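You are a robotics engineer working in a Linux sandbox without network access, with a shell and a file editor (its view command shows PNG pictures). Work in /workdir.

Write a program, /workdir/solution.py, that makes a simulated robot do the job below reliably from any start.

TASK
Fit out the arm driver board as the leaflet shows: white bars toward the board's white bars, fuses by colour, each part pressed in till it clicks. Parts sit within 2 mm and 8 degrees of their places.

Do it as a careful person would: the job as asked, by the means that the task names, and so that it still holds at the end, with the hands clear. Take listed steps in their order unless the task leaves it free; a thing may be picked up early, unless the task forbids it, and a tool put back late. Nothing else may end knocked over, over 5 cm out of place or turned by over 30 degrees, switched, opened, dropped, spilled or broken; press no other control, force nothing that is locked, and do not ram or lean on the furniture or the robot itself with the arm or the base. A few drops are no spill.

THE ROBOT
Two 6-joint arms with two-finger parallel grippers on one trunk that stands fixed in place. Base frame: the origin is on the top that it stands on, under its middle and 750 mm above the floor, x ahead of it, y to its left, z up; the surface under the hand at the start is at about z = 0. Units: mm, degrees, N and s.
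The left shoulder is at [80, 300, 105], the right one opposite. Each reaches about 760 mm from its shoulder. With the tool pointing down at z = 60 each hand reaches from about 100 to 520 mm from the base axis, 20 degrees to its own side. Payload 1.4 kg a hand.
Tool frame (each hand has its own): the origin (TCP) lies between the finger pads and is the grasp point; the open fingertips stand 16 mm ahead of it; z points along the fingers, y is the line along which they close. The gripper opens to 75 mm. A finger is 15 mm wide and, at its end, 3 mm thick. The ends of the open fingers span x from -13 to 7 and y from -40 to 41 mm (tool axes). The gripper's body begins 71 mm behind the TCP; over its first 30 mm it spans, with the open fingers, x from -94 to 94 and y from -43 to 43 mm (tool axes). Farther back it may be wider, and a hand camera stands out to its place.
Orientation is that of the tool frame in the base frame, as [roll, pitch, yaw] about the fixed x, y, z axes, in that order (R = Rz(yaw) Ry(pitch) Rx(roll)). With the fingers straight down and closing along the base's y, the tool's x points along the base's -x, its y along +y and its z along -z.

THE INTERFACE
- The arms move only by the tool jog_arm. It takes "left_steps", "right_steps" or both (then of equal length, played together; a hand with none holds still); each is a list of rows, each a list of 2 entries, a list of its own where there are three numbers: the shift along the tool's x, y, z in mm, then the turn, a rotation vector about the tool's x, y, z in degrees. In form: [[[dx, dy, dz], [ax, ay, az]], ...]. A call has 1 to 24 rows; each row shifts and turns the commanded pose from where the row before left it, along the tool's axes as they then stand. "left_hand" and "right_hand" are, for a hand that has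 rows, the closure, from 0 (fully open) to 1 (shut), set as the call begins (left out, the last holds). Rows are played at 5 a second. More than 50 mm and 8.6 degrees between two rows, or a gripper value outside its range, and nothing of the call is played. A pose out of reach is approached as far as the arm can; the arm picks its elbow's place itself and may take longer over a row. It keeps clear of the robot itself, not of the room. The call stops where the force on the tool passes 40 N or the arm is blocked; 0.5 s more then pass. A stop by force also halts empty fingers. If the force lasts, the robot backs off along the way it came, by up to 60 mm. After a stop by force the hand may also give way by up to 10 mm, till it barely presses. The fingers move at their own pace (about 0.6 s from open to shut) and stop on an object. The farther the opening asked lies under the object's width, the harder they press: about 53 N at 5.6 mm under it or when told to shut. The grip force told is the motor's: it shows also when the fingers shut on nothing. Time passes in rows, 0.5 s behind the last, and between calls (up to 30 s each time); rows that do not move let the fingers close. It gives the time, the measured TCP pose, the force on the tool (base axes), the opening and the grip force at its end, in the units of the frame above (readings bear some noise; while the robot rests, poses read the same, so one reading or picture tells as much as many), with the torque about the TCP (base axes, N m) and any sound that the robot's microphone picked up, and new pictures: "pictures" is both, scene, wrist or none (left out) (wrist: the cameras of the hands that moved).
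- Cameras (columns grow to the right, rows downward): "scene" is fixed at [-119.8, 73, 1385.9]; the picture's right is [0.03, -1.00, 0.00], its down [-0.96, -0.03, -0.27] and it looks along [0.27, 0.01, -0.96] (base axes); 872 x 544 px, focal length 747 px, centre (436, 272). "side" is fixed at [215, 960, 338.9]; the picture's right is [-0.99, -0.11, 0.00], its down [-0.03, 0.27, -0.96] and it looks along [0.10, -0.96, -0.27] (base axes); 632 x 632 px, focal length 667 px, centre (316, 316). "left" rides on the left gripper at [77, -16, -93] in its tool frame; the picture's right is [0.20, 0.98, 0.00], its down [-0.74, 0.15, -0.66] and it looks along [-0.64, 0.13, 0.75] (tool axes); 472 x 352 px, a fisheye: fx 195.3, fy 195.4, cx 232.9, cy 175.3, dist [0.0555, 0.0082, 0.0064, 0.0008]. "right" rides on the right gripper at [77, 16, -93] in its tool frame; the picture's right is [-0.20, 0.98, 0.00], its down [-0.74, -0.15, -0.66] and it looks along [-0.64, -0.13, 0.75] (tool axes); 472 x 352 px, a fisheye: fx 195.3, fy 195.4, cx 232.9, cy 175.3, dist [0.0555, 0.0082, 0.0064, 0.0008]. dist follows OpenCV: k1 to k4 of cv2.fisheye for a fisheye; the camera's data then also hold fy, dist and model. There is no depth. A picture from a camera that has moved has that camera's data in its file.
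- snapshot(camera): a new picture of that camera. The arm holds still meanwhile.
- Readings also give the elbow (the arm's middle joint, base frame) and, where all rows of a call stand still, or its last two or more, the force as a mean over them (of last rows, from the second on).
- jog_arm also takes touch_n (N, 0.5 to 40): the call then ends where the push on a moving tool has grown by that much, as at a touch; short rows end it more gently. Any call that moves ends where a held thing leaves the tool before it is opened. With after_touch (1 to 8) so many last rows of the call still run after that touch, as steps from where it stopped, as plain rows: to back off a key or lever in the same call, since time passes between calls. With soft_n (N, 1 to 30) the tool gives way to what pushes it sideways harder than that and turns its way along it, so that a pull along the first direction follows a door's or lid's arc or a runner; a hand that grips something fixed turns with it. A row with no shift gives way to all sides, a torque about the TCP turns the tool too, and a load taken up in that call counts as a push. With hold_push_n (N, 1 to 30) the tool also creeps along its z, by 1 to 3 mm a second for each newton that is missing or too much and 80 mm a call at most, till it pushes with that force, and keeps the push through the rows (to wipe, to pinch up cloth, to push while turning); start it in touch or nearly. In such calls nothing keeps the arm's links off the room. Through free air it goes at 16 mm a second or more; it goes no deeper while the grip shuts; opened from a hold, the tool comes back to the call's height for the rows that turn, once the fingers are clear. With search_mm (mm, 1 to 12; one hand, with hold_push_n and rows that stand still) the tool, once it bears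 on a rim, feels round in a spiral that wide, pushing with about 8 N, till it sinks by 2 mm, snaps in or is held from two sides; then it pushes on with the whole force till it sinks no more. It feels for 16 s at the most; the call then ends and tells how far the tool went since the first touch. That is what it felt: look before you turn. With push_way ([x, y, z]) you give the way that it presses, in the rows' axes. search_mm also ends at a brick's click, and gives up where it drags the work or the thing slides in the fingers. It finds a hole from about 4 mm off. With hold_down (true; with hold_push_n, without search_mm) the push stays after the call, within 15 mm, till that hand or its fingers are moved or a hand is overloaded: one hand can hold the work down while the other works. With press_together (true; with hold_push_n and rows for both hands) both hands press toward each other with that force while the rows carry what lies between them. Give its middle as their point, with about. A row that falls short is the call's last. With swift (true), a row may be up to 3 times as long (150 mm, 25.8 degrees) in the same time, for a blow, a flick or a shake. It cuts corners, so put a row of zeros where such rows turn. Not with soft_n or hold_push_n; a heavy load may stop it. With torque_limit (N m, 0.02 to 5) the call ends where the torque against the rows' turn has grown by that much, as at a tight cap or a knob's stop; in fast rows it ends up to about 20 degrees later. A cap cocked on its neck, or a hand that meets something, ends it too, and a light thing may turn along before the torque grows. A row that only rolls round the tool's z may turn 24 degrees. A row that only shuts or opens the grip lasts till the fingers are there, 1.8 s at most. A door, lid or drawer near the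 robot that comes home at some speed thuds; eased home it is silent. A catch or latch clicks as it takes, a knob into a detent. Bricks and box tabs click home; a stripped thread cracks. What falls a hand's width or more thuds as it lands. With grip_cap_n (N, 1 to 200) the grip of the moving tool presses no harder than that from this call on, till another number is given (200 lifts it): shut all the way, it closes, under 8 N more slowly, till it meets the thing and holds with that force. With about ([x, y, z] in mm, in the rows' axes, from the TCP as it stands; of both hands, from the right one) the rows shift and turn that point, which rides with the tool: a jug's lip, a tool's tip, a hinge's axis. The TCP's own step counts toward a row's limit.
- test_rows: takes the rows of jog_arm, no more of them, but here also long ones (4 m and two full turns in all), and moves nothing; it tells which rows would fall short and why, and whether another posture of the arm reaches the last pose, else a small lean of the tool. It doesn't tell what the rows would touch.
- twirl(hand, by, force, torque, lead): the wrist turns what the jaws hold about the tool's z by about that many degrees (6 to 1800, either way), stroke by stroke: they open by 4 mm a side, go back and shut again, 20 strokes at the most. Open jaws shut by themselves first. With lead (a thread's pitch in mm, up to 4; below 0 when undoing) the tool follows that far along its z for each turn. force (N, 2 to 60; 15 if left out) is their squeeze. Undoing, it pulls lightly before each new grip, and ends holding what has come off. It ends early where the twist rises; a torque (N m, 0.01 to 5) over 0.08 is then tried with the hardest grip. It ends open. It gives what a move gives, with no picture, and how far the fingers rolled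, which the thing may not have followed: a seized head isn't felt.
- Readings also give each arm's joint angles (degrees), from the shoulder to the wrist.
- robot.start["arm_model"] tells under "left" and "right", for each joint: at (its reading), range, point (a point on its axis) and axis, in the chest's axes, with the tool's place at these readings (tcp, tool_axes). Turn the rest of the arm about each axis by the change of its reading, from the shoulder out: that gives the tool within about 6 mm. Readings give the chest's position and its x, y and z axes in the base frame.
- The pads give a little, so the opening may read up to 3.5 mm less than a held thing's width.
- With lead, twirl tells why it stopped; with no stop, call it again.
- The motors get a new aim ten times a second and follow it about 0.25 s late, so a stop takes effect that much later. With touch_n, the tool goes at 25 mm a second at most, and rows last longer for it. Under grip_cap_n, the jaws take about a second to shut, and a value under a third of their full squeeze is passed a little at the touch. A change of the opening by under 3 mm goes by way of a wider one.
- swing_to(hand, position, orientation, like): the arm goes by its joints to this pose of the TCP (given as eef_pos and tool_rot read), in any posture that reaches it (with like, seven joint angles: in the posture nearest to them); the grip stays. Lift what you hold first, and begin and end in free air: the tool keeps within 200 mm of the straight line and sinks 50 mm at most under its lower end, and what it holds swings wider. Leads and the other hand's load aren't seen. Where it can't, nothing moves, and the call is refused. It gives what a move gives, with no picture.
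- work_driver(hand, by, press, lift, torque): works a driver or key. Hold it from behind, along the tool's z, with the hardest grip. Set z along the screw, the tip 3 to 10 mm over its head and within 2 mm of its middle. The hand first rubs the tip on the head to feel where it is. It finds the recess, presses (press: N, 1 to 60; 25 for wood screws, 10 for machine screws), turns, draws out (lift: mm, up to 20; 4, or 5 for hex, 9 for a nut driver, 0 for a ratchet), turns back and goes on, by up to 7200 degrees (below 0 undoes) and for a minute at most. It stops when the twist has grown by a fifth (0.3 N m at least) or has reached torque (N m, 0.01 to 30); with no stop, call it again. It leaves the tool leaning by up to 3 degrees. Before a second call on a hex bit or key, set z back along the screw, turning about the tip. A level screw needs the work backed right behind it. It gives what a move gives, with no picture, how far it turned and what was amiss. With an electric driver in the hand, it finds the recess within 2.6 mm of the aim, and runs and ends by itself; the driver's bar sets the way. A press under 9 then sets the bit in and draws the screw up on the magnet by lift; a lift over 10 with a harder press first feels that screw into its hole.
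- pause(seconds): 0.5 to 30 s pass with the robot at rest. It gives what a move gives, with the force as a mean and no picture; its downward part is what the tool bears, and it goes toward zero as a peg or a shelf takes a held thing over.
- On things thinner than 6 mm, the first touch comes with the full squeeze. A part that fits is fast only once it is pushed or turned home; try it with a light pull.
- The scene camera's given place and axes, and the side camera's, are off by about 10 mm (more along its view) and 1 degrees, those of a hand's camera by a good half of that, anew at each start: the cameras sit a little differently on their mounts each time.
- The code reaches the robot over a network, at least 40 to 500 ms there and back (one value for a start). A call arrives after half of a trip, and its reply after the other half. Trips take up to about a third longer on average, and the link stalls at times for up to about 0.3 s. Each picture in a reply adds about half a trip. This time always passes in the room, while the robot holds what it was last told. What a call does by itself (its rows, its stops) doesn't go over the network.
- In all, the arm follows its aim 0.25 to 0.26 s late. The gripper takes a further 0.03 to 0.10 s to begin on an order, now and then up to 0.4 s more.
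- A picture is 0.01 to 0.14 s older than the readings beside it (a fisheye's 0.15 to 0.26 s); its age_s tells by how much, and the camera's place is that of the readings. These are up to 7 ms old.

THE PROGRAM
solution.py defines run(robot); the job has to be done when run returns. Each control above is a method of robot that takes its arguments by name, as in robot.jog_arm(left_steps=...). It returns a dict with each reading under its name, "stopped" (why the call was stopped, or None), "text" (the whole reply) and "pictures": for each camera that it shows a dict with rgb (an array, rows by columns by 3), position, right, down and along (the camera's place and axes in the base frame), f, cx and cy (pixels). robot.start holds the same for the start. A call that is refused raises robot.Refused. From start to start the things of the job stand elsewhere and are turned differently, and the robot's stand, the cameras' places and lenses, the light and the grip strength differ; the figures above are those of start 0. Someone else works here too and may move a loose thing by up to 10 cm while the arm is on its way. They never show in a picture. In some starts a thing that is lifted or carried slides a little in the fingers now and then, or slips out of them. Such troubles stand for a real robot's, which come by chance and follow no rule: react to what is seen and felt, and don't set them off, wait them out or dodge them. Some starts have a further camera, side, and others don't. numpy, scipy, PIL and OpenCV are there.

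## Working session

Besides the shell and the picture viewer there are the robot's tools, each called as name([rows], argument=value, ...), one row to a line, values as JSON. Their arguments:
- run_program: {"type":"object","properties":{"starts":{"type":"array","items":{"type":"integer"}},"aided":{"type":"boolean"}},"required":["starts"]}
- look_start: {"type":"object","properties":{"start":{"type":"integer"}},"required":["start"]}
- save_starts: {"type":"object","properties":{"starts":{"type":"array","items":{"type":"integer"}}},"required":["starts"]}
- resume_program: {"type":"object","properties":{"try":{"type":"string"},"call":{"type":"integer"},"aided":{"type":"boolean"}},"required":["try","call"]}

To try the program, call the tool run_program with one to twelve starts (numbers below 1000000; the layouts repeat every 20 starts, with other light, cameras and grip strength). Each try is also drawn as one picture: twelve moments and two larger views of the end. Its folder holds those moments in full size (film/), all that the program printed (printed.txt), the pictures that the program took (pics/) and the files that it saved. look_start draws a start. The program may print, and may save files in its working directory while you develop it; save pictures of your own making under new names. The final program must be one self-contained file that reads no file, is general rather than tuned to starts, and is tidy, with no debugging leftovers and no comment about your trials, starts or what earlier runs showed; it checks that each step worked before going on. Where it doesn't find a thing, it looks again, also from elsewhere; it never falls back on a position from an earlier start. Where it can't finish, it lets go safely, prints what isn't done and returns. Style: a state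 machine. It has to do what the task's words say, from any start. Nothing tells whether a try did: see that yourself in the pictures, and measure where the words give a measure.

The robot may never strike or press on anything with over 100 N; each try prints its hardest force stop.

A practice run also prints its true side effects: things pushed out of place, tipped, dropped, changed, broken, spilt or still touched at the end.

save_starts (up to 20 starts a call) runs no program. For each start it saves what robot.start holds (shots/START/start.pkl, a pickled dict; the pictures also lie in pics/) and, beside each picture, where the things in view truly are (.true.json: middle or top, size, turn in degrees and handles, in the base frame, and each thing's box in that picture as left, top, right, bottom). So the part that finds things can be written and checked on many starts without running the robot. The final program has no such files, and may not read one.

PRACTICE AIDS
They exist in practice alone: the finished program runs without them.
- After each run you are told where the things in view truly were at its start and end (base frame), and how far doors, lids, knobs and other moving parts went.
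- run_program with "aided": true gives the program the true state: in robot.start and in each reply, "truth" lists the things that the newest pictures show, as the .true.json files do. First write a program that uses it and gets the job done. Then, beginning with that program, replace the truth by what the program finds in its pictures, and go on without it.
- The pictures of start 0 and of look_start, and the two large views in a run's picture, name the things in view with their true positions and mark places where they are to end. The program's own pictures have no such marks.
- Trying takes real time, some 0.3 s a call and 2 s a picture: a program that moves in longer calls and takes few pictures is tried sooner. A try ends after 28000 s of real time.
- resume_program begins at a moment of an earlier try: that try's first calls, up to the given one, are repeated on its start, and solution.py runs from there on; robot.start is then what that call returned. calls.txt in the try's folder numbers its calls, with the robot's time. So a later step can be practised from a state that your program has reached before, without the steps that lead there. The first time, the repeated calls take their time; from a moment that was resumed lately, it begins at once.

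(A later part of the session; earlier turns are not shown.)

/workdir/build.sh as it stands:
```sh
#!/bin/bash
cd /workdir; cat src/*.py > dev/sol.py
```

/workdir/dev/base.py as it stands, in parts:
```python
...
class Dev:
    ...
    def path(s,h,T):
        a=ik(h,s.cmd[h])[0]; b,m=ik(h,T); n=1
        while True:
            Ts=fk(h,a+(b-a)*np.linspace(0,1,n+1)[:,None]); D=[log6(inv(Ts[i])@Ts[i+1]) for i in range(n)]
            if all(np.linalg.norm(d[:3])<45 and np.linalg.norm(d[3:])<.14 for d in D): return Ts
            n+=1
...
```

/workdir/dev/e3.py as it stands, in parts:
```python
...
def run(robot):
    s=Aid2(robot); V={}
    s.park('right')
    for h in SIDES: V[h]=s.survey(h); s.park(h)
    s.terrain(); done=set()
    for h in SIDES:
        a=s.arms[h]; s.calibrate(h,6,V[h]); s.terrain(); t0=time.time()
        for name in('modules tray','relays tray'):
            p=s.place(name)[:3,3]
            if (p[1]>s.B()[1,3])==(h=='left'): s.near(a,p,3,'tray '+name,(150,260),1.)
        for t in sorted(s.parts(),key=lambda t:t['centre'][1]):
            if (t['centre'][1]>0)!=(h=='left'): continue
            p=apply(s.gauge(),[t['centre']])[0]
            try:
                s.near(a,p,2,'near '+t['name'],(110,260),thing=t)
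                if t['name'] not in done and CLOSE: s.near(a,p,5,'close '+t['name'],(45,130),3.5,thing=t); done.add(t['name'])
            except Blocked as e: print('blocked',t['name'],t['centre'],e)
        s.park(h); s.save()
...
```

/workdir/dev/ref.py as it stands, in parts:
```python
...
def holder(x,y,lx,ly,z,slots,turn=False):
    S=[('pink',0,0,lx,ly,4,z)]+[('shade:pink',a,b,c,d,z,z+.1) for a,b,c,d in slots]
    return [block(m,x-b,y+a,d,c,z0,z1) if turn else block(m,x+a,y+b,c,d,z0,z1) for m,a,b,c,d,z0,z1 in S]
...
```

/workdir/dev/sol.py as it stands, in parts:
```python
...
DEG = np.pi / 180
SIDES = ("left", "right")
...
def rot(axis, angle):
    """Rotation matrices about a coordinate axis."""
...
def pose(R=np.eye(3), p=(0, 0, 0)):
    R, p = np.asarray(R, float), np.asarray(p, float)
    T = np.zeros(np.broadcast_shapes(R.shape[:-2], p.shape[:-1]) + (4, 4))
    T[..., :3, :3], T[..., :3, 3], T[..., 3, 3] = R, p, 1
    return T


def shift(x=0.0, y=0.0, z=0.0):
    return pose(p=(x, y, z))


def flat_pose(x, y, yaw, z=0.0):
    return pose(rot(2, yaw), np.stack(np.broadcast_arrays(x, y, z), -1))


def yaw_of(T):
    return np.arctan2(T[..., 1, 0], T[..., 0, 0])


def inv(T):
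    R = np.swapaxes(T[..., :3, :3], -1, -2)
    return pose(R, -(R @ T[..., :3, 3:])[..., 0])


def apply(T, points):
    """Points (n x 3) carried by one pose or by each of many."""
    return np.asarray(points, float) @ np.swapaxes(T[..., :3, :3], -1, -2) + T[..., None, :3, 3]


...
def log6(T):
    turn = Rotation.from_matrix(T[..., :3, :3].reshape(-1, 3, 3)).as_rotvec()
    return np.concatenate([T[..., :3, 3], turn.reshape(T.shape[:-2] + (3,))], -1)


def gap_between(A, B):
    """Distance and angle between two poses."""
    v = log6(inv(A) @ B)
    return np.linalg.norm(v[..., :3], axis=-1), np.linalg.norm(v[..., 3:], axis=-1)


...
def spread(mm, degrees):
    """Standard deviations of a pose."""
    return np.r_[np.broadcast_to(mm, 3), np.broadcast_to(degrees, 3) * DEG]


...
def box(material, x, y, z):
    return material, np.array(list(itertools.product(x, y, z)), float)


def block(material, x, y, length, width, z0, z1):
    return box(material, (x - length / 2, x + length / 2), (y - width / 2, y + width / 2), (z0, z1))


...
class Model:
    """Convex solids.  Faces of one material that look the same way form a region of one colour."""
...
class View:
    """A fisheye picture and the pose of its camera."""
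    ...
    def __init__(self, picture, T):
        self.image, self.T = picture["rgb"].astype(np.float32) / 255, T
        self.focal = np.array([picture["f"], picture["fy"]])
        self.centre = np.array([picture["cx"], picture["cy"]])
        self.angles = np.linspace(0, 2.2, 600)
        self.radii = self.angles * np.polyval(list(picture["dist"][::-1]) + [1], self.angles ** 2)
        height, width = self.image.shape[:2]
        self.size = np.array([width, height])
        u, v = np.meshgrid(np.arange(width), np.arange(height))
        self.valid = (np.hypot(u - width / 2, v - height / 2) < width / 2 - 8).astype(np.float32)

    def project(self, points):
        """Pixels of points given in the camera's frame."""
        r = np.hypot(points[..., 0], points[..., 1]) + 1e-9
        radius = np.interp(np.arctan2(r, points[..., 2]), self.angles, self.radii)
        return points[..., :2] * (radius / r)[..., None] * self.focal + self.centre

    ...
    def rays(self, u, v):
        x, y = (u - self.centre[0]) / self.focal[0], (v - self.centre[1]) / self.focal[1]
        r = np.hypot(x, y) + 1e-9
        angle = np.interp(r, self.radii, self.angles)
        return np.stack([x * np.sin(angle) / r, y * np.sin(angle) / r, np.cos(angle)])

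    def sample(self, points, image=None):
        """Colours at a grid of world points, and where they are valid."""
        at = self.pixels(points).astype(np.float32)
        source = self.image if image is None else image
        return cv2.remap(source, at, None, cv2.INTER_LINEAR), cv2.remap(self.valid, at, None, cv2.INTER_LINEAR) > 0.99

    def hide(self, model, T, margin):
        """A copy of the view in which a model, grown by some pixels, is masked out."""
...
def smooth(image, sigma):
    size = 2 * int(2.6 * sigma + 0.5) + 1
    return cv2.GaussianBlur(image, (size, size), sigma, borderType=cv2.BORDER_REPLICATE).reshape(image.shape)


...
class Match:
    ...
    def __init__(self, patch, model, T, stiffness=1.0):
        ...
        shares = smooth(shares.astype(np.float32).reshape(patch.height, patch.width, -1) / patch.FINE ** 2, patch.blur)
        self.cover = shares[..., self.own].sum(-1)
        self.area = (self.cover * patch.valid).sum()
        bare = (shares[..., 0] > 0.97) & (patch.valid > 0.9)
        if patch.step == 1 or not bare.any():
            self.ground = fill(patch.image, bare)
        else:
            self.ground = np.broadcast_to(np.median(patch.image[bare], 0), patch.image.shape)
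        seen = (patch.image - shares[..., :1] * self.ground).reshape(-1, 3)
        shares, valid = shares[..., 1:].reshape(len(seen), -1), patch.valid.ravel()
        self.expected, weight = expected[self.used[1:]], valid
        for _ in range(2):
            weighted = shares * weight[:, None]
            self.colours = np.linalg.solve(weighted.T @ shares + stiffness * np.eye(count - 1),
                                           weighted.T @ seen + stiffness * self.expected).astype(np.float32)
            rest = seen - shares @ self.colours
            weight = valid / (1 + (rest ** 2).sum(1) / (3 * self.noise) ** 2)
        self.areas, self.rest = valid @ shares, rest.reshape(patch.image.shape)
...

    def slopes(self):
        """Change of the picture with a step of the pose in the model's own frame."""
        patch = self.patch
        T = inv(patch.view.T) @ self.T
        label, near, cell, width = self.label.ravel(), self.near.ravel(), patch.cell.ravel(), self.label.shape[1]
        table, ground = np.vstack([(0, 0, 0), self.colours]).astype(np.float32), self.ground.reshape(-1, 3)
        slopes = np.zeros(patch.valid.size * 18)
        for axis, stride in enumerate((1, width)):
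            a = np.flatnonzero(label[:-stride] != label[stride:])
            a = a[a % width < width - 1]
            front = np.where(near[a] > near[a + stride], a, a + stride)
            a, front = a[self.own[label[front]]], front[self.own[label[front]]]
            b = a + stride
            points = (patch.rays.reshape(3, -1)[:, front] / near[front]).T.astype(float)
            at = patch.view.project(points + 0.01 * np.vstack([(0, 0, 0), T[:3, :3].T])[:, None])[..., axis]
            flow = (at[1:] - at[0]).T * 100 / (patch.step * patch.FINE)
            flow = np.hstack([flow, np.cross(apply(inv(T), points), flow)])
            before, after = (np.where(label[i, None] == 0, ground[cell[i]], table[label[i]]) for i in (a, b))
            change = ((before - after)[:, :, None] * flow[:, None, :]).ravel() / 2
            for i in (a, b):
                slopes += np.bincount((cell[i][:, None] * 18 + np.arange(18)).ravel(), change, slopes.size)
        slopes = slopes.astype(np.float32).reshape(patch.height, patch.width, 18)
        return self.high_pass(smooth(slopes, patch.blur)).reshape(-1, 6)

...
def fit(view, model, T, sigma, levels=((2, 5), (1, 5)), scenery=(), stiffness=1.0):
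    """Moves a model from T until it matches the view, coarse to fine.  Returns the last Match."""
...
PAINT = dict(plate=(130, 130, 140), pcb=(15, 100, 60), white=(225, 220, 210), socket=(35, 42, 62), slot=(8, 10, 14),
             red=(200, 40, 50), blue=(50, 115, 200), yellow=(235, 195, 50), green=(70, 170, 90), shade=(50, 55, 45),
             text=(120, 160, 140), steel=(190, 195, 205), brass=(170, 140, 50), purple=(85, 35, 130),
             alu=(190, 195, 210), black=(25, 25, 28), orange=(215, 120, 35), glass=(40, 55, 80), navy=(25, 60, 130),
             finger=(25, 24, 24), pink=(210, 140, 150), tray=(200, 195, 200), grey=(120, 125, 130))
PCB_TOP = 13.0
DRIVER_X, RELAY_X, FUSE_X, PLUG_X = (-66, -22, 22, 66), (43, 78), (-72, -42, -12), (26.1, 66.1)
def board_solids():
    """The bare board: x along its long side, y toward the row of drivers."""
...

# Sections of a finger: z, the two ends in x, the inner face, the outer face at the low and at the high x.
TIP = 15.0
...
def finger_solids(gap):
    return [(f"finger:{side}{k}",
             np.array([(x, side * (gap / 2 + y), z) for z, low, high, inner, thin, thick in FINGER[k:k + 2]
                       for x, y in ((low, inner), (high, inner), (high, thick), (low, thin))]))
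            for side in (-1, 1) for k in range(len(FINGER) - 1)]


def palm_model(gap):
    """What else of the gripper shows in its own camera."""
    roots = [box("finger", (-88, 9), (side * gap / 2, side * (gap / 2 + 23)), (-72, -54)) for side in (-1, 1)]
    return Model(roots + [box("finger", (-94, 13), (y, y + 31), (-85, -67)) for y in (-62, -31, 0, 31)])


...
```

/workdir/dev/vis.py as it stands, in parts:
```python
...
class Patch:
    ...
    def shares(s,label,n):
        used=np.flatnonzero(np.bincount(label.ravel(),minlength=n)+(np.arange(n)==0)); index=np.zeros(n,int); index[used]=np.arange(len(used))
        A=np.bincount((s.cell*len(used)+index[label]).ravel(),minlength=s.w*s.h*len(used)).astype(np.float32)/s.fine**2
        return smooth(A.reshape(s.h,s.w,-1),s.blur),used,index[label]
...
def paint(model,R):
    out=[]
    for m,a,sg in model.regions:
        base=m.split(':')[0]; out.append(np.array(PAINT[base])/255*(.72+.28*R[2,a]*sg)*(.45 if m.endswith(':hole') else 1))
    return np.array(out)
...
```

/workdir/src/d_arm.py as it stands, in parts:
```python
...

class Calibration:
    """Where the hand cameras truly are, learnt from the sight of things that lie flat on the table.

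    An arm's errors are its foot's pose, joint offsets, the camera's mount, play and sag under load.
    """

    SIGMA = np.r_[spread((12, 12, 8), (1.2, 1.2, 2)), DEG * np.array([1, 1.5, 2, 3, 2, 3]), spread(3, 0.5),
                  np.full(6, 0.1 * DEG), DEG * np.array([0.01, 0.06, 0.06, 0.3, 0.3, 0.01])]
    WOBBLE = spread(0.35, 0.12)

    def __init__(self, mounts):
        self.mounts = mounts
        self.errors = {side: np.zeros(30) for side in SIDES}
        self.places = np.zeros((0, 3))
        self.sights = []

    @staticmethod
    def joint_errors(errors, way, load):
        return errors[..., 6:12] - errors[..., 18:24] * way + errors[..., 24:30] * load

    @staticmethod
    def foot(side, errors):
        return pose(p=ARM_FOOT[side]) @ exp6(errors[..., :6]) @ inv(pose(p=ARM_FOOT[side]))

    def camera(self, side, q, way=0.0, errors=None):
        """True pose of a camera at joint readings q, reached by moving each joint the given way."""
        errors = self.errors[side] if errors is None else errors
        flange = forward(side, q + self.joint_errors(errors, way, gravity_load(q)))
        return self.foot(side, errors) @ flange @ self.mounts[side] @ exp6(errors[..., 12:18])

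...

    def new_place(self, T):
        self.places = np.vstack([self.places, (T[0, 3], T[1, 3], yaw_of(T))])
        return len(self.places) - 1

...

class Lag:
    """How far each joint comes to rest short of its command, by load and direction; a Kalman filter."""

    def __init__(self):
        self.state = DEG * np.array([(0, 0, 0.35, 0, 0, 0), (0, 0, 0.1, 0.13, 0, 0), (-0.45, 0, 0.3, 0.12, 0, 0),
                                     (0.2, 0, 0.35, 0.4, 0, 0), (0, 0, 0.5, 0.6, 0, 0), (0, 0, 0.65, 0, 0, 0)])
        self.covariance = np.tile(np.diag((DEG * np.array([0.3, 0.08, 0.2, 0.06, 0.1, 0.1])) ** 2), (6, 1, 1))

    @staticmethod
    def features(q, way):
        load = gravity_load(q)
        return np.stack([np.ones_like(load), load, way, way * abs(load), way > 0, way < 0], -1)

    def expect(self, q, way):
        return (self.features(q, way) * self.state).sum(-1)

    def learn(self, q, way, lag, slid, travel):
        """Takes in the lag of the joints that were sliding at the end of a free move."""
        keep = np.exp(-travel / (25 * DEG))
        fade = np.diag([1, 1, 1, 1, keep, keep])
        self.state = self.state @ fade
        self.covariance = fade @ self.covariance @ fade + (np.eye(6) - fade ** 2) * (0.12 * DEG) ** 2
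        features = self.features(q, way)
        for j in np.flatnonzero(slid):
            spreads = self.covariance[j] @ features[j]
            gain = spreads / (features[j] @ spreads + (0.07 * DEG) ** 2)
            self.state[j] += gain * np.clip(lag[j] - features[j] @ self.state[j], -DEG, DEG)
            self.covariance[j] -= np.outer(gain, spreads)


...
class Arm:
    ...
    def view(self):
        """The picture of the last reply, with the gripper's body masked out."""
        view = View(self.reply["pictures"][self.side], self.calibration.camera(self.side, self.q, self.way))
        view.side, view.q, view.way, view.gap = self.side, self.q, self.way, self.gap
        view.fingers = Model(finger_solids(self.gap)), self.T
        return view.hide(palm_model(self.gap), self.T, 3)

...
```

View /workdir/tmp/a.png

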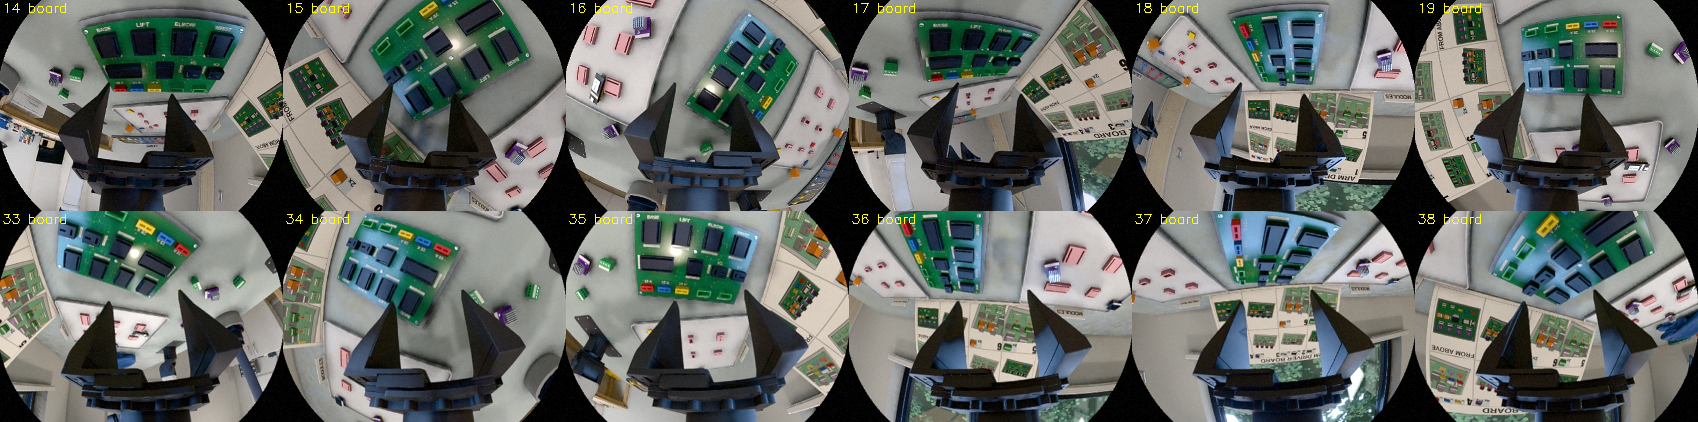

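```bash
cd /workdir; export OMP_NUM_THREADS=1 OPENBLAS_NUM_THREADS=1; python - <<'EOF'
p='/workdir/src/b_vision.py'; s=open(p).read()
s=s.replace('''        self.valid = (np.hypot(u - width / 2, v - height / 2) < width / 2 - 8).astype(np.float32)
''','''        self.valid = (np.hypot(u - width / 2, v - height / 2) < width / 2 - 8).astype(np.float32)
        pixels = self.image[::4, ::4]
        bare = (np.ptp(pixels, axis=-1) < 0.16 * pixels.max(-1)) & (pixels.min(-1) > 0.2)
        bare &= np.tensordot(T[2, :3], self.rays(u[::4, ::4], v[::4, ::4]), 1) < -0.3
        if bare.sum() > 300:
            self.image *= 0.65 / np.median(pixels[bare])
''')
s=s.replace('''        seen = (patch.image - shares[..., :1] * self.ground).reshape(-1, 3)
''','''        self.shares, seen = shares, (patch.image - shares[..., :1] * self.ground).reshape(-1, 3)
''')
s=s.replace('''    def slopes(self):''','''    def agreement(self):
        """How well the picture's fine edges correlate with those of the model in its paint."""
        valid = self.patch.valid[..., None]
        painted = self.shares[..., 1:] @ self.expected.astype(np.float32) + self.shares[..., :1] * self.ground
        drawn, seen = ((x - smooth(x * valid, 2) / (smooth(valid, 2) + 1e-4)) * valid for x in (painted, self.patch.image))
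        edges = smooth(np.abs(np.gradient(self.shares[..., self.own], axis=(0, 1))).sum((0, 3)), 1)
        weight = np.minimum(edges / 0.3, 1)[..., None]
        return (weight * drawn * seen).sum() / np.sqrt((weight * drawn ** 2).sum() * (weight * seen ** 2).sum() + 1e-9)

    def slopes(self):''')
open(p,'w').write(s)

p='/workdir/src/c_models.py'; s=open(p).read()
s=s.replace('''# Sections of a finger''','''def holder(x, y, length, width, top, slots, turned=False):
    """A block in a tray; slots are (x, y, length, width)."""
    solids = [block("pink", 0, 0, length, width, TRAY_FLOOR, top)] + [block("shade", *s, top, top + 0.1) for s in slots]
    return [(material, apply(flat_pose(x, y, turned * np.pi / 2), corners)) for material, corners in solids]


def modules_tray_solids():
    solids = holder(-25.87, 74.88, 26.8, 29.7, 11.8, [(0, y, 21.1, 2.3) for y in (-11.1, 11.1)])
    solids += holder(65.39, 74, 53.6, 26, 11.8, [(0, y, 48.2, 2.3) for y in (-9.05, 9.05)])
    for x, y in itertools.product((-17.87, 65.87), (-88.76, -9.33)):
        solids += holder(x, y, 29, 33.6, 11.8, [(x, 0, 2.3, 28.7) for x in (-10.55, 10.55)], x > 0 and y < -50)
    return solids


def fuse_tray_solids():
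    solids = []
    for x in (-72, 8):
        solids += holder(x, 72.07, 25.4, 19, 14.5, [(-6.7, 0, 2.6, 7.5), (5.4, 0, 8.4, 2.6)], x > 0)
        solids.append(block("shade:well", x, -5.85, 19.6, 8.2, TRAY_FLOOR, TRAY_FLOOR + 0.1))
        for side in (-1, 1):
            solids += holder(x + side * 11.4, -5.85, 3.2, 13.6, 13.6, []) + holder(x, side * 5.45 - 5.85, 19.6, 2.7, 13.6, [])
    for x in (-76.94, -12.32, 52.3):
        solids += holder(x, -82.41, 23.7, 11, 13.6, [(x, 0, 6.8, 2.2) for x in (-4.6, 4.6)])
    return solids


TRAY_BOTTOM = block("tray", 0, 0, 274.7, 291.7, 0, TRAY_FLOOR)
TRAY_RIM = [block("tray:rim", side * x, side * y, length, width, 0, 9.5) for side in (-1, 1)
            for x, y, length, width in ((138.67, 0, 2.7, 285), (0, 147.2, 268, 2.7))]
TRAY_CARD = block("paper", 0, 147.7, 91.6, 2, TRAY_FLOOR, 40.5)


def leaflet_solids():
    """The sheet, x along its lower edge and y up its slope, with its eight pictures."""
    pictures = (("pcb", -150, 196, 80, 40), ("faded", -50, 194, 80, 42), ("faded", 56, 188, 82, 42),
                ("faded", 160, 200, 88, 70), ("faded", -155, 62, 96, 88), ("faded", -53, 54, 86, 70),
                ("pcb", 54, 70, 78, 42), ("pcb", 157, 63, 90, 66))
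    return [box("paper", (-210, 210), (0, 318), (-1, 0))] + [block(*picture, 0, 0.1) for picture in pictures]


LEAFLET_SLOPE = pose(rot(0, 54 * DEG))

# Sections of a finger''')
s=s.replace("PCB_TOP = 13.0","PCB_TOP, TRAY_FLOOR = 13.0, 4.0").replace("grey=(120, 125, 130))","grey=(120, 125, 130),\n             paper=(190, 170, 145), faded=(95, 125, 80), table=(160, 162, 155), shadow=(100, 100, 100))")
open(p,'w').write(s)

p='/workdir/src/d_arm.py'; s=open(p).read()
a=s.index('        self.places = np.zeros((0, 3))'); b=s.index('    @staticmethod\n    def joint_errors')
s=s[:a]+'''        self.places, self.sights = np.zeros((0, 3)), []

'''+s[b:]
a=s.index('    def new_place'); b=s.index('class Lag')
s=s[:a]+'''    def place(self, name):
        """Where a landmark was last seen."""
        sights = [sight for sight in self.sights if sight.name == name]
        return flat_pose(*self.places[sights[-1].place]) if sights else None

    def add(self, view, name, match):
        """Notes that a view shows a landmark as matched."""
        covariance = 4 * np.linalg.inv(match.information + np.diag(spread(50, 20) ** -2)) + np.diag(self.WOBBLE ** 2)
        places = [sight.place for sight in self.sights if sight.name == name]
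        if not places:
            places, self.places = [len(self.places)], np.vstack([self.places, (*match.T[:2, 3], yaw_of(match.T))])
        self.sights.append(Sight(view.side, view.q, view.way, name, places[-1], inv(view.T) @ match.T,
                                 np.linalg.cholesky(np.linalg.inv(covariance)).T))

    def linearise(self):
        """Misfits of all sights and their slopes by all unknowns, both in standard deviations."""
        rest, slopes = np.zeros((len(self.sights), 6)), np.zeros((len(self.sights), 6, 60 + self.places.size))
        nudges = np.vstack([np.zeros(33), np.diag(np.r_[self.SIGMA, self.ROAM]) * 1e-3])[:, None]
        for k, side in enumerate(SIDES):
            rows = [i for i, sight in enumerate(self.sights) if sight.side == side]
            if rows:
                _, q, way, _, place, seen, whiten = map(np.array, zip(*(astuple(self.sights[i]) for i in rows)))
                cameras = self.camera(side, q, way, self.errors[side] + nudges[..., :30])
                places = flat_pose(*np.moveaxis(self.places[place] + nudges[..., 30:], -1, 0))
                misfits = np.einsum("nij,knj->nik", whiten, log6(inv(places) @ cameras @ seen))
                for i, index, misfit in zip(rows, place, misfits):
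                    columns = np.r_[30 * k + np.arange(30), 60 + 3 * index + np.arange(3)]
                    rest[i], slopes[i][:, columns] = misfit[:, 0], (misfit[:, 1:] - misfit[:, :1]) * 1e3
        return rest, slopes

    def adjust(self):
        """Least squares.  Returns the misfits that are left, their slopes, and the covariance of the unknowns."""
        for _ in range(6):
            rest, slopes = self.linearise()
            flat = slopes.reshape(rest.size, -1)
            covariance = np.linalg.inv(flat.T @ flat + np.eye(flat.shape[1]))
            prior = np.r_[self.errors["left"] / self.SIGMA, self.errors["right"] / self.SIGMA, np.zeros(self.places.size)]
            move = -covariance @ (flat.T @ rest.ravel() + prior)
            for k, side in enumerate(SIDES):
                self.errors[side] = self.errors[side] + move[30 * k:30 * k + 30] * self.SIGMA
            self.places = self.places + move[60:].reshape(-1, 3) * self.ROAM
            if abs(slopes @ move).max() < 1:
                break
        return rest + slopes @ move, slopes, covariance

    def solve(self):
        """Adjusts errors and places to the sights.

        Where it explains much, a landmark is taken to have been moved between two sights, or a sight to be wrong.
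        """
        while self.sights:
            rest, slopes, covariance = self.adjust()
            wrong = [r @ np.linalg.solve(1.001 * np.eye(6) - J @ covariance @ J.T, r) for r, J in zip(rest, slopes)]
            moved = np.zeros(len(self.sights))
            for index in range(len(self.places)):
                own, pull, cross = np.s_[60 + 3 * index:63 + 3 * index], np.zeros(3), np.zeros((3, len(covariance)))
                for i in [i for i, sight in enumerate(self.sights) if sight.place == index][:0:-1]:
                    pull, cross = pull + slopes[i][:, own].T @ rest[i], cross + slopes[i][:, own].T @ slopes[i]
                    moved[i] = pull @ np.linalg.solve(cross[:, own] + np.eye(3) - cross @ covariance @ cross.T, pull)
            if max(moved.max(), max(wrong)) < self.SURPRISE:
                return
            if moved.max() > 0.85 * max(wrong):
                index = self.sights[moved.argmax()].place
                self.places = np.vstack([self.places, self.places[index]])
                for sight in self.sights[moved.argmax():]:
                    if sight.place == index:
                        sight.place = len(self.places) - 1
            else:
                del self.sights[np.argmax(wrong)]


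'''+s[b:]
s=s.replace("    WOBBLE = spread(0.35, 0.12)\n","    WOBBLE, ROAM, SURPRISE = spread(0.45, 0.15), np.array([300, 300, 1.0]), 70\n")
s=s.replace('''class Calibration:''','''@dataclass
class Sight:
    """A landmark's pose in a hand camera, with the weight of each direction."""
    side: str
    q: np.ndarray
    way: np.ndarray
    name: str
    place: int
    seen: np.ndarray
    whiten: np.ndarray


class Calibration:''')
s=s.replace("zip(*(astuple(self.sights[i]) for i in rows))","zip(*(vars(self.sights[i]).values() for i in rows))")
open(p,'w').write(s)
EOF
cat > src/f_find.py <<'EOF'

# ------------------------------------------------------------- finding things

TONE_AXES = np.array([(1 / 3, 1 / 3, 1 / 3), (0.707, -0.707, 0), (0.408, 0.408, -0.816)], np.float32).T


def tone(colours):
    """Brightness and two axes of hue, all logarithmic."""
    return np.log(np.maximum(colours, 0) + 0.06).astype(np.float32) @ TONE_AXES


def likeness(tones, colour):
    """From 0 to 1: whether tones could be those of a colour, in other light or somewhat washed out."""
    wanted = tone(np.asarray(colour, np.float32))
    hue, seen = wanted[..., 1:], tones[..., 1:]
    strength = np.linalg.norm(hue, axis=-1)
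    share = np.clip((seen * hue).sum(-1) / (strength ** 2 + 1e-4), 0.55, 1.6)
    tolerance = 0.03 + 0.14 * strength + 0.025 * np.exp(-wanted[..., 0])
    tint = ((seen - share[..., None] * hue) ** 2).sum(-1) / tolerance ** 2
    light = np.maximum(abs(tones[..., 0] - wanted[..., 0]) - 0.25, 0) / 0.25
    return np.exp(-(tint + light ** 2) / 2)


def evidence(image, inks, behind=()):
    """For each ink from -1 to 1: how much more the pixels look like it than like the ground or what is behind."""
    tones = tone(image)
    grounds = [np.array(PAINT[name]) / 255 for name in ("table", "shadow", "tray")] + list(behind)
    ground = np.max([likeness(tones, colour) for colour in grounds], 0)
    return np.stack([likeness(tones, np.array(PAINT[ink]) / 255) - ground for ink in inks], -1).astype(np.float32)


def grid(x, y, cell, z=0.0):
    """Points of a rectangle, rows along y and columns along x."""
    return np.stack(np.broadcast_arrays(*np.meshgrid(np.arange(*x, cell), np.arange(*y, cell)), z), -1).astype(float)


class Landmark:
    """A large thing with a flat pattern: the board, a tray or the leaflet."""

    CELL = 4

    def __init__(self, name, solids, inks, height):
        self.name, self.model, self.inks, self.height = name, Model(solids), inks, height
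        self.keys = np.array([corners.mean(0) for material, corners in solids if material.split(":")[0] in inks])
        self.reach = int(np.linalg.norm(self.model.points[:, :2], axis=1).max() / self.CELL + 1) * self.CELL
        plan = np.zeros((2 * self.reach + 1,) * 2, np.uint8)
        for material, corners in sorted(solids, key=lambda solid: solid[1][:, 2].max()):
            ink = material.split(":")[0]
            outline = cv2.convexHull((corners[:, :2] + self.reach).round().astype(np.int32))
            cv2.fillConvexPoly(plan, outline, inks.index(ink) + 1 if ink in inks else 0)
        self.plan = smooth(np.eye(len(inks) + 1, dtype=np.float32)[plan][..., 1:], 2.5)

    def pattern(self, yaw):
        size = 2 * self.reach // self.CELL + 1
        turn = rot(2, yaw)[:2, :2] / self.CELL
        return cv2.warpAffine(self.plan, np.c_[turn, size // 2 - turn @ (self.reach, self.reach)], (size, size))

    def search(self, view, x, y, yaws, plane=np.eye(4)):
        """The best score of the pattern within a rectangle of a plane, and the pose that has it."""
        points = grid((x[0] - self.reach, x[1] + self.reach + 1), (y[0] - self.reach, y[1] + self.reach + 1),
                      self.CELL, self.height)
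        colours, valid = view.sample(apply(plane, points))
        marks = evidence(colours, self.inks) * valid[..., None]
        best = -1, None
        for yaw in yaws:
            pattern = self.pattern(yaw)
            scores = cv2.matchTemplate(marks, pattern, cv2.TM_CCORR) / pattern.sum()
            row, column = np.unravel_index(scores.argmax(), scores.shape)
            if scores[row, column] > best[0]:
                best = scores[row, column], plane @ flat_pose(x[0] + column * self.CELL, y[0] + row * self.CELL, yaw)
        return best

    def sharp_share(self, view, T):
        """The share of the pattern that a view shows, from near enough and steeply enough."""
        keys = apply(T, self.keys)
        sight = view.T[:3, 3] - keys
        distance = np.linalg.norm(sight, axis=1)
        return (view.sample(keys[None])[1][0] & (distance < 420) & (sight @ T[:3, 2] > 0.4 * distance)).mean()

    def match(self, view, T, scenery=()):
        return fit(view, self.model, T, spread(20, 8), ((6, 8), (3, 8), (2, 4), (1, 4)), scenery, stiffness=3)


BOARD = Landmark("board", board_solids(), ("pcb", "socket", "red", "yellow"), 17)
TRAYS = (Landmark("modules tray", modules_tray_solids(), ("pink",), 10),
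         Landmark("fuse tray", fuse_tray_solids(), ("pink",), 11))
LEAFLET = Landmark("leaflet", leaflet_solids(), ("paper", "pcb", "faded"), 0)
EOF
sed -i '/^BOARD = Model/d' src/c_models.py; ./build.sh
cat > dev/off.py <<'EOF'
from sol import *
import pickle,time
from viz import save
np.set_printoptions(precision=2,suppress=True,linewidth=170)
D6=lambda T:log6(T)/spread(1,1)
def showm(m,sc=3,gamma=.8):
    I=m.patch.image; a=np.hstack([np.clip(I,0,1)**gamma,np.clip(I-m.rest,0,1)**gamma,np.clip(.5+2*m.detail*m.patch.valid[...,None],0,1)])*255
    return cv2.resize(a,None,fx=sc,fy=sc,interpolation=cv2.INTER_NEAREST)
def mkview(e,cal,mounts,hide=4):
    v=View(e['pic'],cal.camera(e['side'],e['q'],e['way'])); v.side,v.q,v.way,v.gap=e['side'],e['q'],e['way'],e['gap']
    T=v.T@inv(mounts[e['side']]); v.fingers=Model(finger_solids(v.gap)),T; v=v.hide(palm_model(v.gap),T,3)
    return v.hide(*v.fingers,hide) if hide else v
def truth(L,i,name):
    """newest truth of a uniquely named thing up to view i"""
    for e in L[i::-1]+L[i:]:
        for t in e['truth']:
            if name in t['name']: return flat_pose(t['centre'][0],t['centre'][1],t['yaw']*DEG)
TN={'board':'arm driver board','modules tray':'modules tray','fuse tray':'relays tray'}
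EOF
cat > tmp/f.py <<'EOF'
import sys,glob; sys.path.insert(0,'/workdir/dev')
from off import *
r=sys.argv[1]; L,c0,mounts=pickle.load(open(f'runs/{r}/log.pkl','rb')); cal=Calibration(c0.mounts)
for i,e in enumerate(L):
    if e['tag'] not in('survey','board'): continue
    v=mkview(e,cal,mounts); s=f"{i} {e['side'][0]}"
    for lm in (BOARD,)+TRAYS:
        t0=time.time(); sc,T=lm.search(v,(150,480),(-620,520),np.arange(0,360,6)*DEG); Tt=truth(L,i,TN[lm.name]); t1=time.time()
        if sc<.1: s+=f' | ---- {sc:.2f} sh{lm.sharp_share(v,Tt):.1f}'+' '*24; continue
        m=lm.match(v,T); d,a=gap_between(Tt,m.T); s+=f' | {lm.name[:4]} {sc:.2f} sh{lm.sharp_share(v,m.T):.1f} d{d:4.0f} a{a/DEG:3.0f} ag {m.agreement():.2f} {t1-t0:.1f}s'
    print(s)
EOF
python tmp/f.py 010_start13
```

```text
0 l | ---- 0.03 sh0.0                         | modu 0.72 sh1.0 d  16 a  5 ag 0.71 0.1s | fuse 0.65 sh0.9 d 589 a176 ag 0.19 0.0s
1 l | boar 0.14 sh0.0 d  40 a  4 ag 0.63 0.4s | modu 0.62 sh1.0 d  16 a  5 ag 0.72 0.1s | fuse 0.63 sh1.0 d 511 a 12 ag 0.28 0.0s
2 l | ---- 0.04 sh0.0                         | modu 0.36 sh0.3 d  43 a  7 ag 0.64 0.1s | fuse 0.53 sh0.8 d 513 a 83 ag 0.26 0.0s
3 l | boar 0.19 sh0.4 d  18 a  6 ag 0.44 0.4s | modu 0.55 sh0.7 d  12 a  6 ag 0.72 0.1s | fuse 0.51 sh0.9 d 561 a179 ag 0.15 0.0s
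4 l | ---- 0.03 sh0.0                         | ---- 0.00 sh0.0                         | ---- 0.00 sh0.0                        
5 l | ---- 0.03 sh0.1                         | modu 0.64 sh0.8 d  14 a  5 ag 0.76 0.0s | fuse 0.51 sh0.9 d 476 a 11 ag 0.26 0.0s
6 l | boar 0.37 sh0.0 d  44 a  5 ag 0.58 0.4s | ---- 0.10 sh0.0                         | fuse 0.15 sh0.0 d  82 a100 ag 0.37 0.1s
7 r | boar 0.42 sh0.6 d  30 a  4 ag 0.75 0.4s | modu 0.17 sh0.7 d 522 a 16 ag 0.15 0.1s | fuse 0.48 sh0.9 d  27 a  4 ag 0.80 0.0s
8 r | boar 0.36 sh1.0 d  22 a  3 ag 0.66 0.4s | modu 0.18 sh1.0 d 516 a170 ag -0.01 0.1s | fuse 0.61 sh0.8 d  15 a  4 ag 0.83 0.1s
9 r | boar 0.41 sh1.0 d  28 a  4 ag 0.70 0.4s | modu 0.24 sh0.0 d  34 a  3 ag 0.75 0.0s | fuse 0.48 sh0.8 d  21 a  5 ag 0.70 0.1s
10 r | ---- 0.00 sh0.0                         | ---- 0.09 sh0.0                         | fuse 0.21 sh0.2 d  18 a 17 ag 0.52 0.1s
11 r | boar 0.28 sh1.0 d  32 a  4 ag 0.70 0.4s | modu 0.16 sh0.5 d 508 a 20 ag 0.17 0.1s | fuse 0.28 sh0.5 d  23 a  3 ag 0.81 0.1s
12 r | boar 0.25 sh0.0 d  29 a  4 ag 0.57 0.4s | modu 0.62 sh0.0 d  36 a  3 ag 0.66 0.1s | fuse 0.68 sh0.0 d 499 a178 ag 0.60 0.1s
13 r | boar 0.38 sh1.0 d  26 a  4 ag 0.76 0.4s | ---- 0.03 sh0.0                         | ---- 0.07 sh0.1                        
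14 l | boar 0.37 sh1.0 d  20 a  6 ag 0.45 0.4s | modu 0.19 sh0.0 d 601 a178 ag 0.25 0.1s | fuse 0.30 sh0.2 d  35 a  8 ag 0.25 0.1s
15 l | boar 0.29 sh0.9 d  10 a  6 ag 0.68 0.4s | modu 0.22 sh0.2 d  62 a 13 ag 0.25 0.1s | fuse 0.28 sh0.2 d 519 a 89 ag 0.28 0.0s
16 l | boar 0.39 sh0.8 d  19 a  5 ag 0.68 0.4s | modu 0.47 sh0.5 d  29 a  5 ag 0.79 0.1s | fuse 0.71 sh0.5 d  45 a 15 ag 0.27 0.1s
17 l | boar 0.46 sh1.0 d  21 a  4 ag 0.52 0.4s | modu 0.26 sh0.0 d 535 a 25 ag 0.22 0.1s | fuse 0.40 sh0.0 d  32 a 15 ag 0.31 0.1s
18 l | boar 0.39 sh1.0 d  16 a  4 ag 0.61 0.4s | modu 0.27 sh0.3 d 603 a166 ag 0.23 0.1s | fuse 0.54 sh0.1 d  33 a 12 ag 0.33 0.1s
19 l | boar 0.33 sh1.0 d   9 a  5 ag 0.72 0.4s | ---- 0.05 sh0.3                         | fuse 0.12 sh0.0 d 531 a176 ag 0.24 0.1s
33 r | boar 0.39 sh1.0 d   6 a  4 ag 0.73 0.4s | modu 0.35 sh0.3 d  19 a  4 ag 0.80 0.1s | fuse 0.39 sh0.1 d 597 a179 ag 0.59 0.0s
34 r | boar 0.25 sh1.0 d  16 a  4 ag 0.70 0.4s | ---- 0.07 sh0.0                         | fuse 0.13 sh0.4 d 555 a 95 ag 0.23 0.0s
35 r | boar 0.46 sh1.0 d  26 a  4 ag 0.69 0.4s | modu 0.21 sh0.5 d 592 a 93 ag 0.18 0.1s | fuse 0.44 sh0.8 d  23 a  4 ag 0.80 0.1s
36 r | boar 0.26 sh1.0 d  29 a  5 ag 0.74 0.4s | modu 0.42 sh0.7 d  30 a  4 ag 0.83 0.1s | fuse 0.41 sh0.6 d 515 a  8 ag 0.30 0.1s
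37 r | boar 0.30 sh0.8 d  25 a  5 ag 0.51 0.4s | modu 0.22 sh0.0 d  77 a 79 ag 0.25 0.1s | fuse 0.24 sh0.0 d 574 a 57 ag 0.29 0.1s
38 r | boar 0.31 sh0.9 d  15 a  4 ag 0.66 0.4s | modu 0.44 sh0.0 d 103 a  3 ag 0.28 0.1s | fuse 0.44 sh0.4 d 507 a  7 ag 0.52 0.0s
```

```bash
cd /workdir; export OMP_NUM_THREADS=1 OPENBLAS_NUM_THREADS=1; python - <<'EOF'
p='/workdir/src/f_find.py'; s=open(p).read()
s=s.replace('''    def match(self, view, T, scenery=()):
        return fit(view, self.model, T, spread(20, 8), ((6, 8), (3, 8), (2, 4), (1, 4)), scenery, stiffness=3)
''','''    def match(self, view, T, share=0.55):
        """The fit to a view from a pose nearby, if it is a convincing one."""
        if self.sharp_share(view, T) >= share:
            match = fit(view, self.model, T, spread(20, 8), ((6, 8), (3, 8), (2, 4), (1, 4)), stiffness=3)
            if self.sharp_share(view, match.T) >= share and match.agreement() > 0.45:
                return match

    def find(self, view, T):
        """Looks for the landmark at T and then around there, or anywhere if T is None."""
        if T is None:
            area = (120, 520), (-650, 550)
        elif self.sharp_share(view, T) < 0.55:
            return None
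        elif match := self.match(view, T):
            return match
        else:
            area = T[:2, 3:] + (-140, 140)
        score, found = self.search(view, *area, np.arange(0, 360, 6) * DEG)
        return self.match(view, found) if score > 0.15 else None
''')
open(p,'w').write(s)
EOF
./build.sh
cat >> dev/off.py <<'EOF'
def recal(r,verbose=False,lms=None):
    L,c0,mounts=pickle.load(open(f'/workdir/runs/{r}/log.pkl','rb')); cal=Calibration(c0.mounts); inn=[]; n=0
    for i,e in enumerate(L):
        s=f"{i} {e['side'][0]} {e['tag'][:8]}"
        for lm in lms or (BOARD,)+TRAYS:
            v=mkview(e,cal,mounts); T=cal.place(lm.name); m=lm.find(v,T)
            if m:
                cal.add(v,lm.name,m); cal.sights[-1].__class__=Sight; k=len(cal.sights); p=len(cal.places); cal.solve(); n+=1
                if T is not None:
                    c=v.T@shift(0,0,130); d=(m.T@inv(T)@c)[:3,3]-c[:3,3]; a=gap_between(T,m.T)[1]/DEG; s+=f" | {lm.name[:4]} {d} {a:.1f} ag{m.agreement():.2f}"+(' DROP' if len(cal.sights)<k else '')+(' SPLIT' if len(cal.places)>p else '')
                    if 'near' in e['tag'] or 'close' in e['tag']: inn.append([*d,a,lm is BOARD])
            elif T is not None and lm.sharp_share(v,T)>=.55: s+=f' | {lm.name[:4]} MISS'
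        if verbose or 'DROP' in s or 'SPLIT' in s or 'MISS' in s: print(s)
    inn=np.array(inn); rest=cal.linearise()[0]
    print(r,'sights',len(cal.sights),'of',n,'places',len(cal.places),'rms',{k:round(float(np.sqrt(np.mean([(x**2).mean() for x,s in zip(rest,cal.sights) if s.name==k] or [0]))),2) for k in TN},'innov med',np.median(abs(inn[:,:4]),0),'90%',np.percentile(abs(inn[:,:4]),90,axis=0))
    pickle.dump(cal,open(f'/workdir/runs/{r}/cal.pkl','wb')); return L,cal,mounts
RUNS=['009_start2','010_start5','010_start17','010_start19','010_start13','010_start10']
EOF
cat > tmp/f.py <<'EOF'
import sys,glob; sys.path.insert(0,'/workdir/dev')
from off import *
for r in RUNS[int(sys.argv[1])::2]: t=time.time(); recal(r); print('  %.0fs'%(time.time()-t))
EOF
python tmp/f.py 0 > tmp/o0 2>&1 & python tmp/f.py 1 > tmp/o1 2>&1; wait; cat tmp/o0 tmp/o1 | cut -c1-220
```

```text
15 l board | boar [-0.85 -6.13 -0.31] 0.7 ag0.78 | fuse MISS
17 l board | boar [ 1.14 -0.36  3.44] 0.6 ag0.66 | modu [ 0.13 -2.37  0.98] 0.5 ag0.72 | fuse MISS
50 r board | boar [0.19 1.33 1.69] 0.3 ag0.65 | modu MISS
52 r board | boar MISS
009_start2 sights 43 of 43 places 3 rms {'board': 1.23, 'modules tray': 1.29, 'fuse tray': 1.42} innov med [0.62 0.14 0.44 0.35] 90% [1.02 0.69 1.85 0.55]
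  19s
15 l board | boar [ 0.45 -5.04  0.77] 0.7 ag0.69 | fuse MISS
19 l board | boar [-0.44 -0.3   1.29] 0.6 ag0.64 | fuse MISS
35 r board | boar [-0.77  2.28  0.9 ] 0.4 ag0.57 | modu MISS
36 r board | boar [0.43 1.34 0.78] 0.2 ag0.67 | modu MISS
44 r near ora | fuse MISS
46 r near red | fuse MISS
010_start17 sights 38 of 38 places 3 rms {'board': 1.47, 'modules tray': 1.59, 'fuse tray': 1.69} innov med [0.38 0.37 0.93 0.41] 90% [0.87 0.79 1.08 0.71]
  16s
14 l board | boar MISS
16 l board | boar [-0.69 -2.35  0.88] 0.8 ag0.68 | fuse MISS
18 l board | boar [ 0.74 -1.36 -1.32] 1.0 ag0.61 | fuse MISS
41 r tray rel | fuse [ 2.77 17.23  1.33] 4.3 ag0.73 SPLIT
010_start13 sights 44 of 44 places 4 rms {'board': 1.55, 'modules tray': 1.53, 'fuse tray': 1.27} innov med [0.67 0.71 0.57 0.33] 90% [1.71 0.87 1.05 0.64]
  17s
6 l survey | modu MISS
36 r board | boar [-2.5  -2.18 -1.08] 0.4 ag0.64 | modu MISS
41 r tray rel | fuse MISS
42 r tray rel | fuse MISS
010_start5 sights 38 of 38 places 3 rms {'board': 1.33, 'modules tray': 1.46, 'fuse tray': 1.45} innov med [0.63 0.72 0.95 0.41] 90% [1.23 1.71 1.27 0.65]
  13s
35 r board | boar [-1.74 -0.25  0.78] 0.6 ag0.70 | modu MISS
36 r board | boar [-0.34 -0.06  1.41] 0.6 ag0.69 | modu MISS
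38 r board | boar [0.38 0.74 0.32] 0.8 ag0.66 | fuse MISS
49 r near gre | fuse MISS
54 r near pur | boar [ 2.48 -1.25 -1.46] 1.0 ag0.45 DROP
56 r near gre | modu [ 2.84 -2.7  -3.13] 0.8 ag0.81 DROP
010_start19 sights 34 of 36 places 3 rms {'board': 1.39, 'modules tray': 1.8, 'fuse tray': 1.55} innov med [1.78 0.96 1.49 0.62] 90% [2.66 2.08 2.48 0.9 ]
  16s
11 r survey | boar [10.46 -2.28 -3.4 ] 5.9 ag0.48 DROP
16 l board | boar [-63.11 -33.52  -0.07] 1.1 ag0.74 SPLIT
33 l near pur | modu [18.23  2.92 -0.36] 1.3 ag0.83 SPLIT
36 r board | boar [-1.04  0.82  1.54] 0.5 ag0.70 | modu MISS
38 r board | boar [ 4.26  4.32 -6.64] 5.4 ag0.59 DROP
51 r near gre | boar [-0.25 -2.77  3.68] 1.1 ag0.61 DROP | fuse [-0.69  0.24 -0.79] 0.7 ag0.83
53 r near yel | boar MISS
010_start10 sights 39 of 42 places 5 rms {'board': 1.58, 'modules tray': 1.35, 'fuse tray': 1.56} innov med [0.58 0.76 0.83 0.6 ] 90% [1.1 2.4 2.4 1. ]
  17s
```

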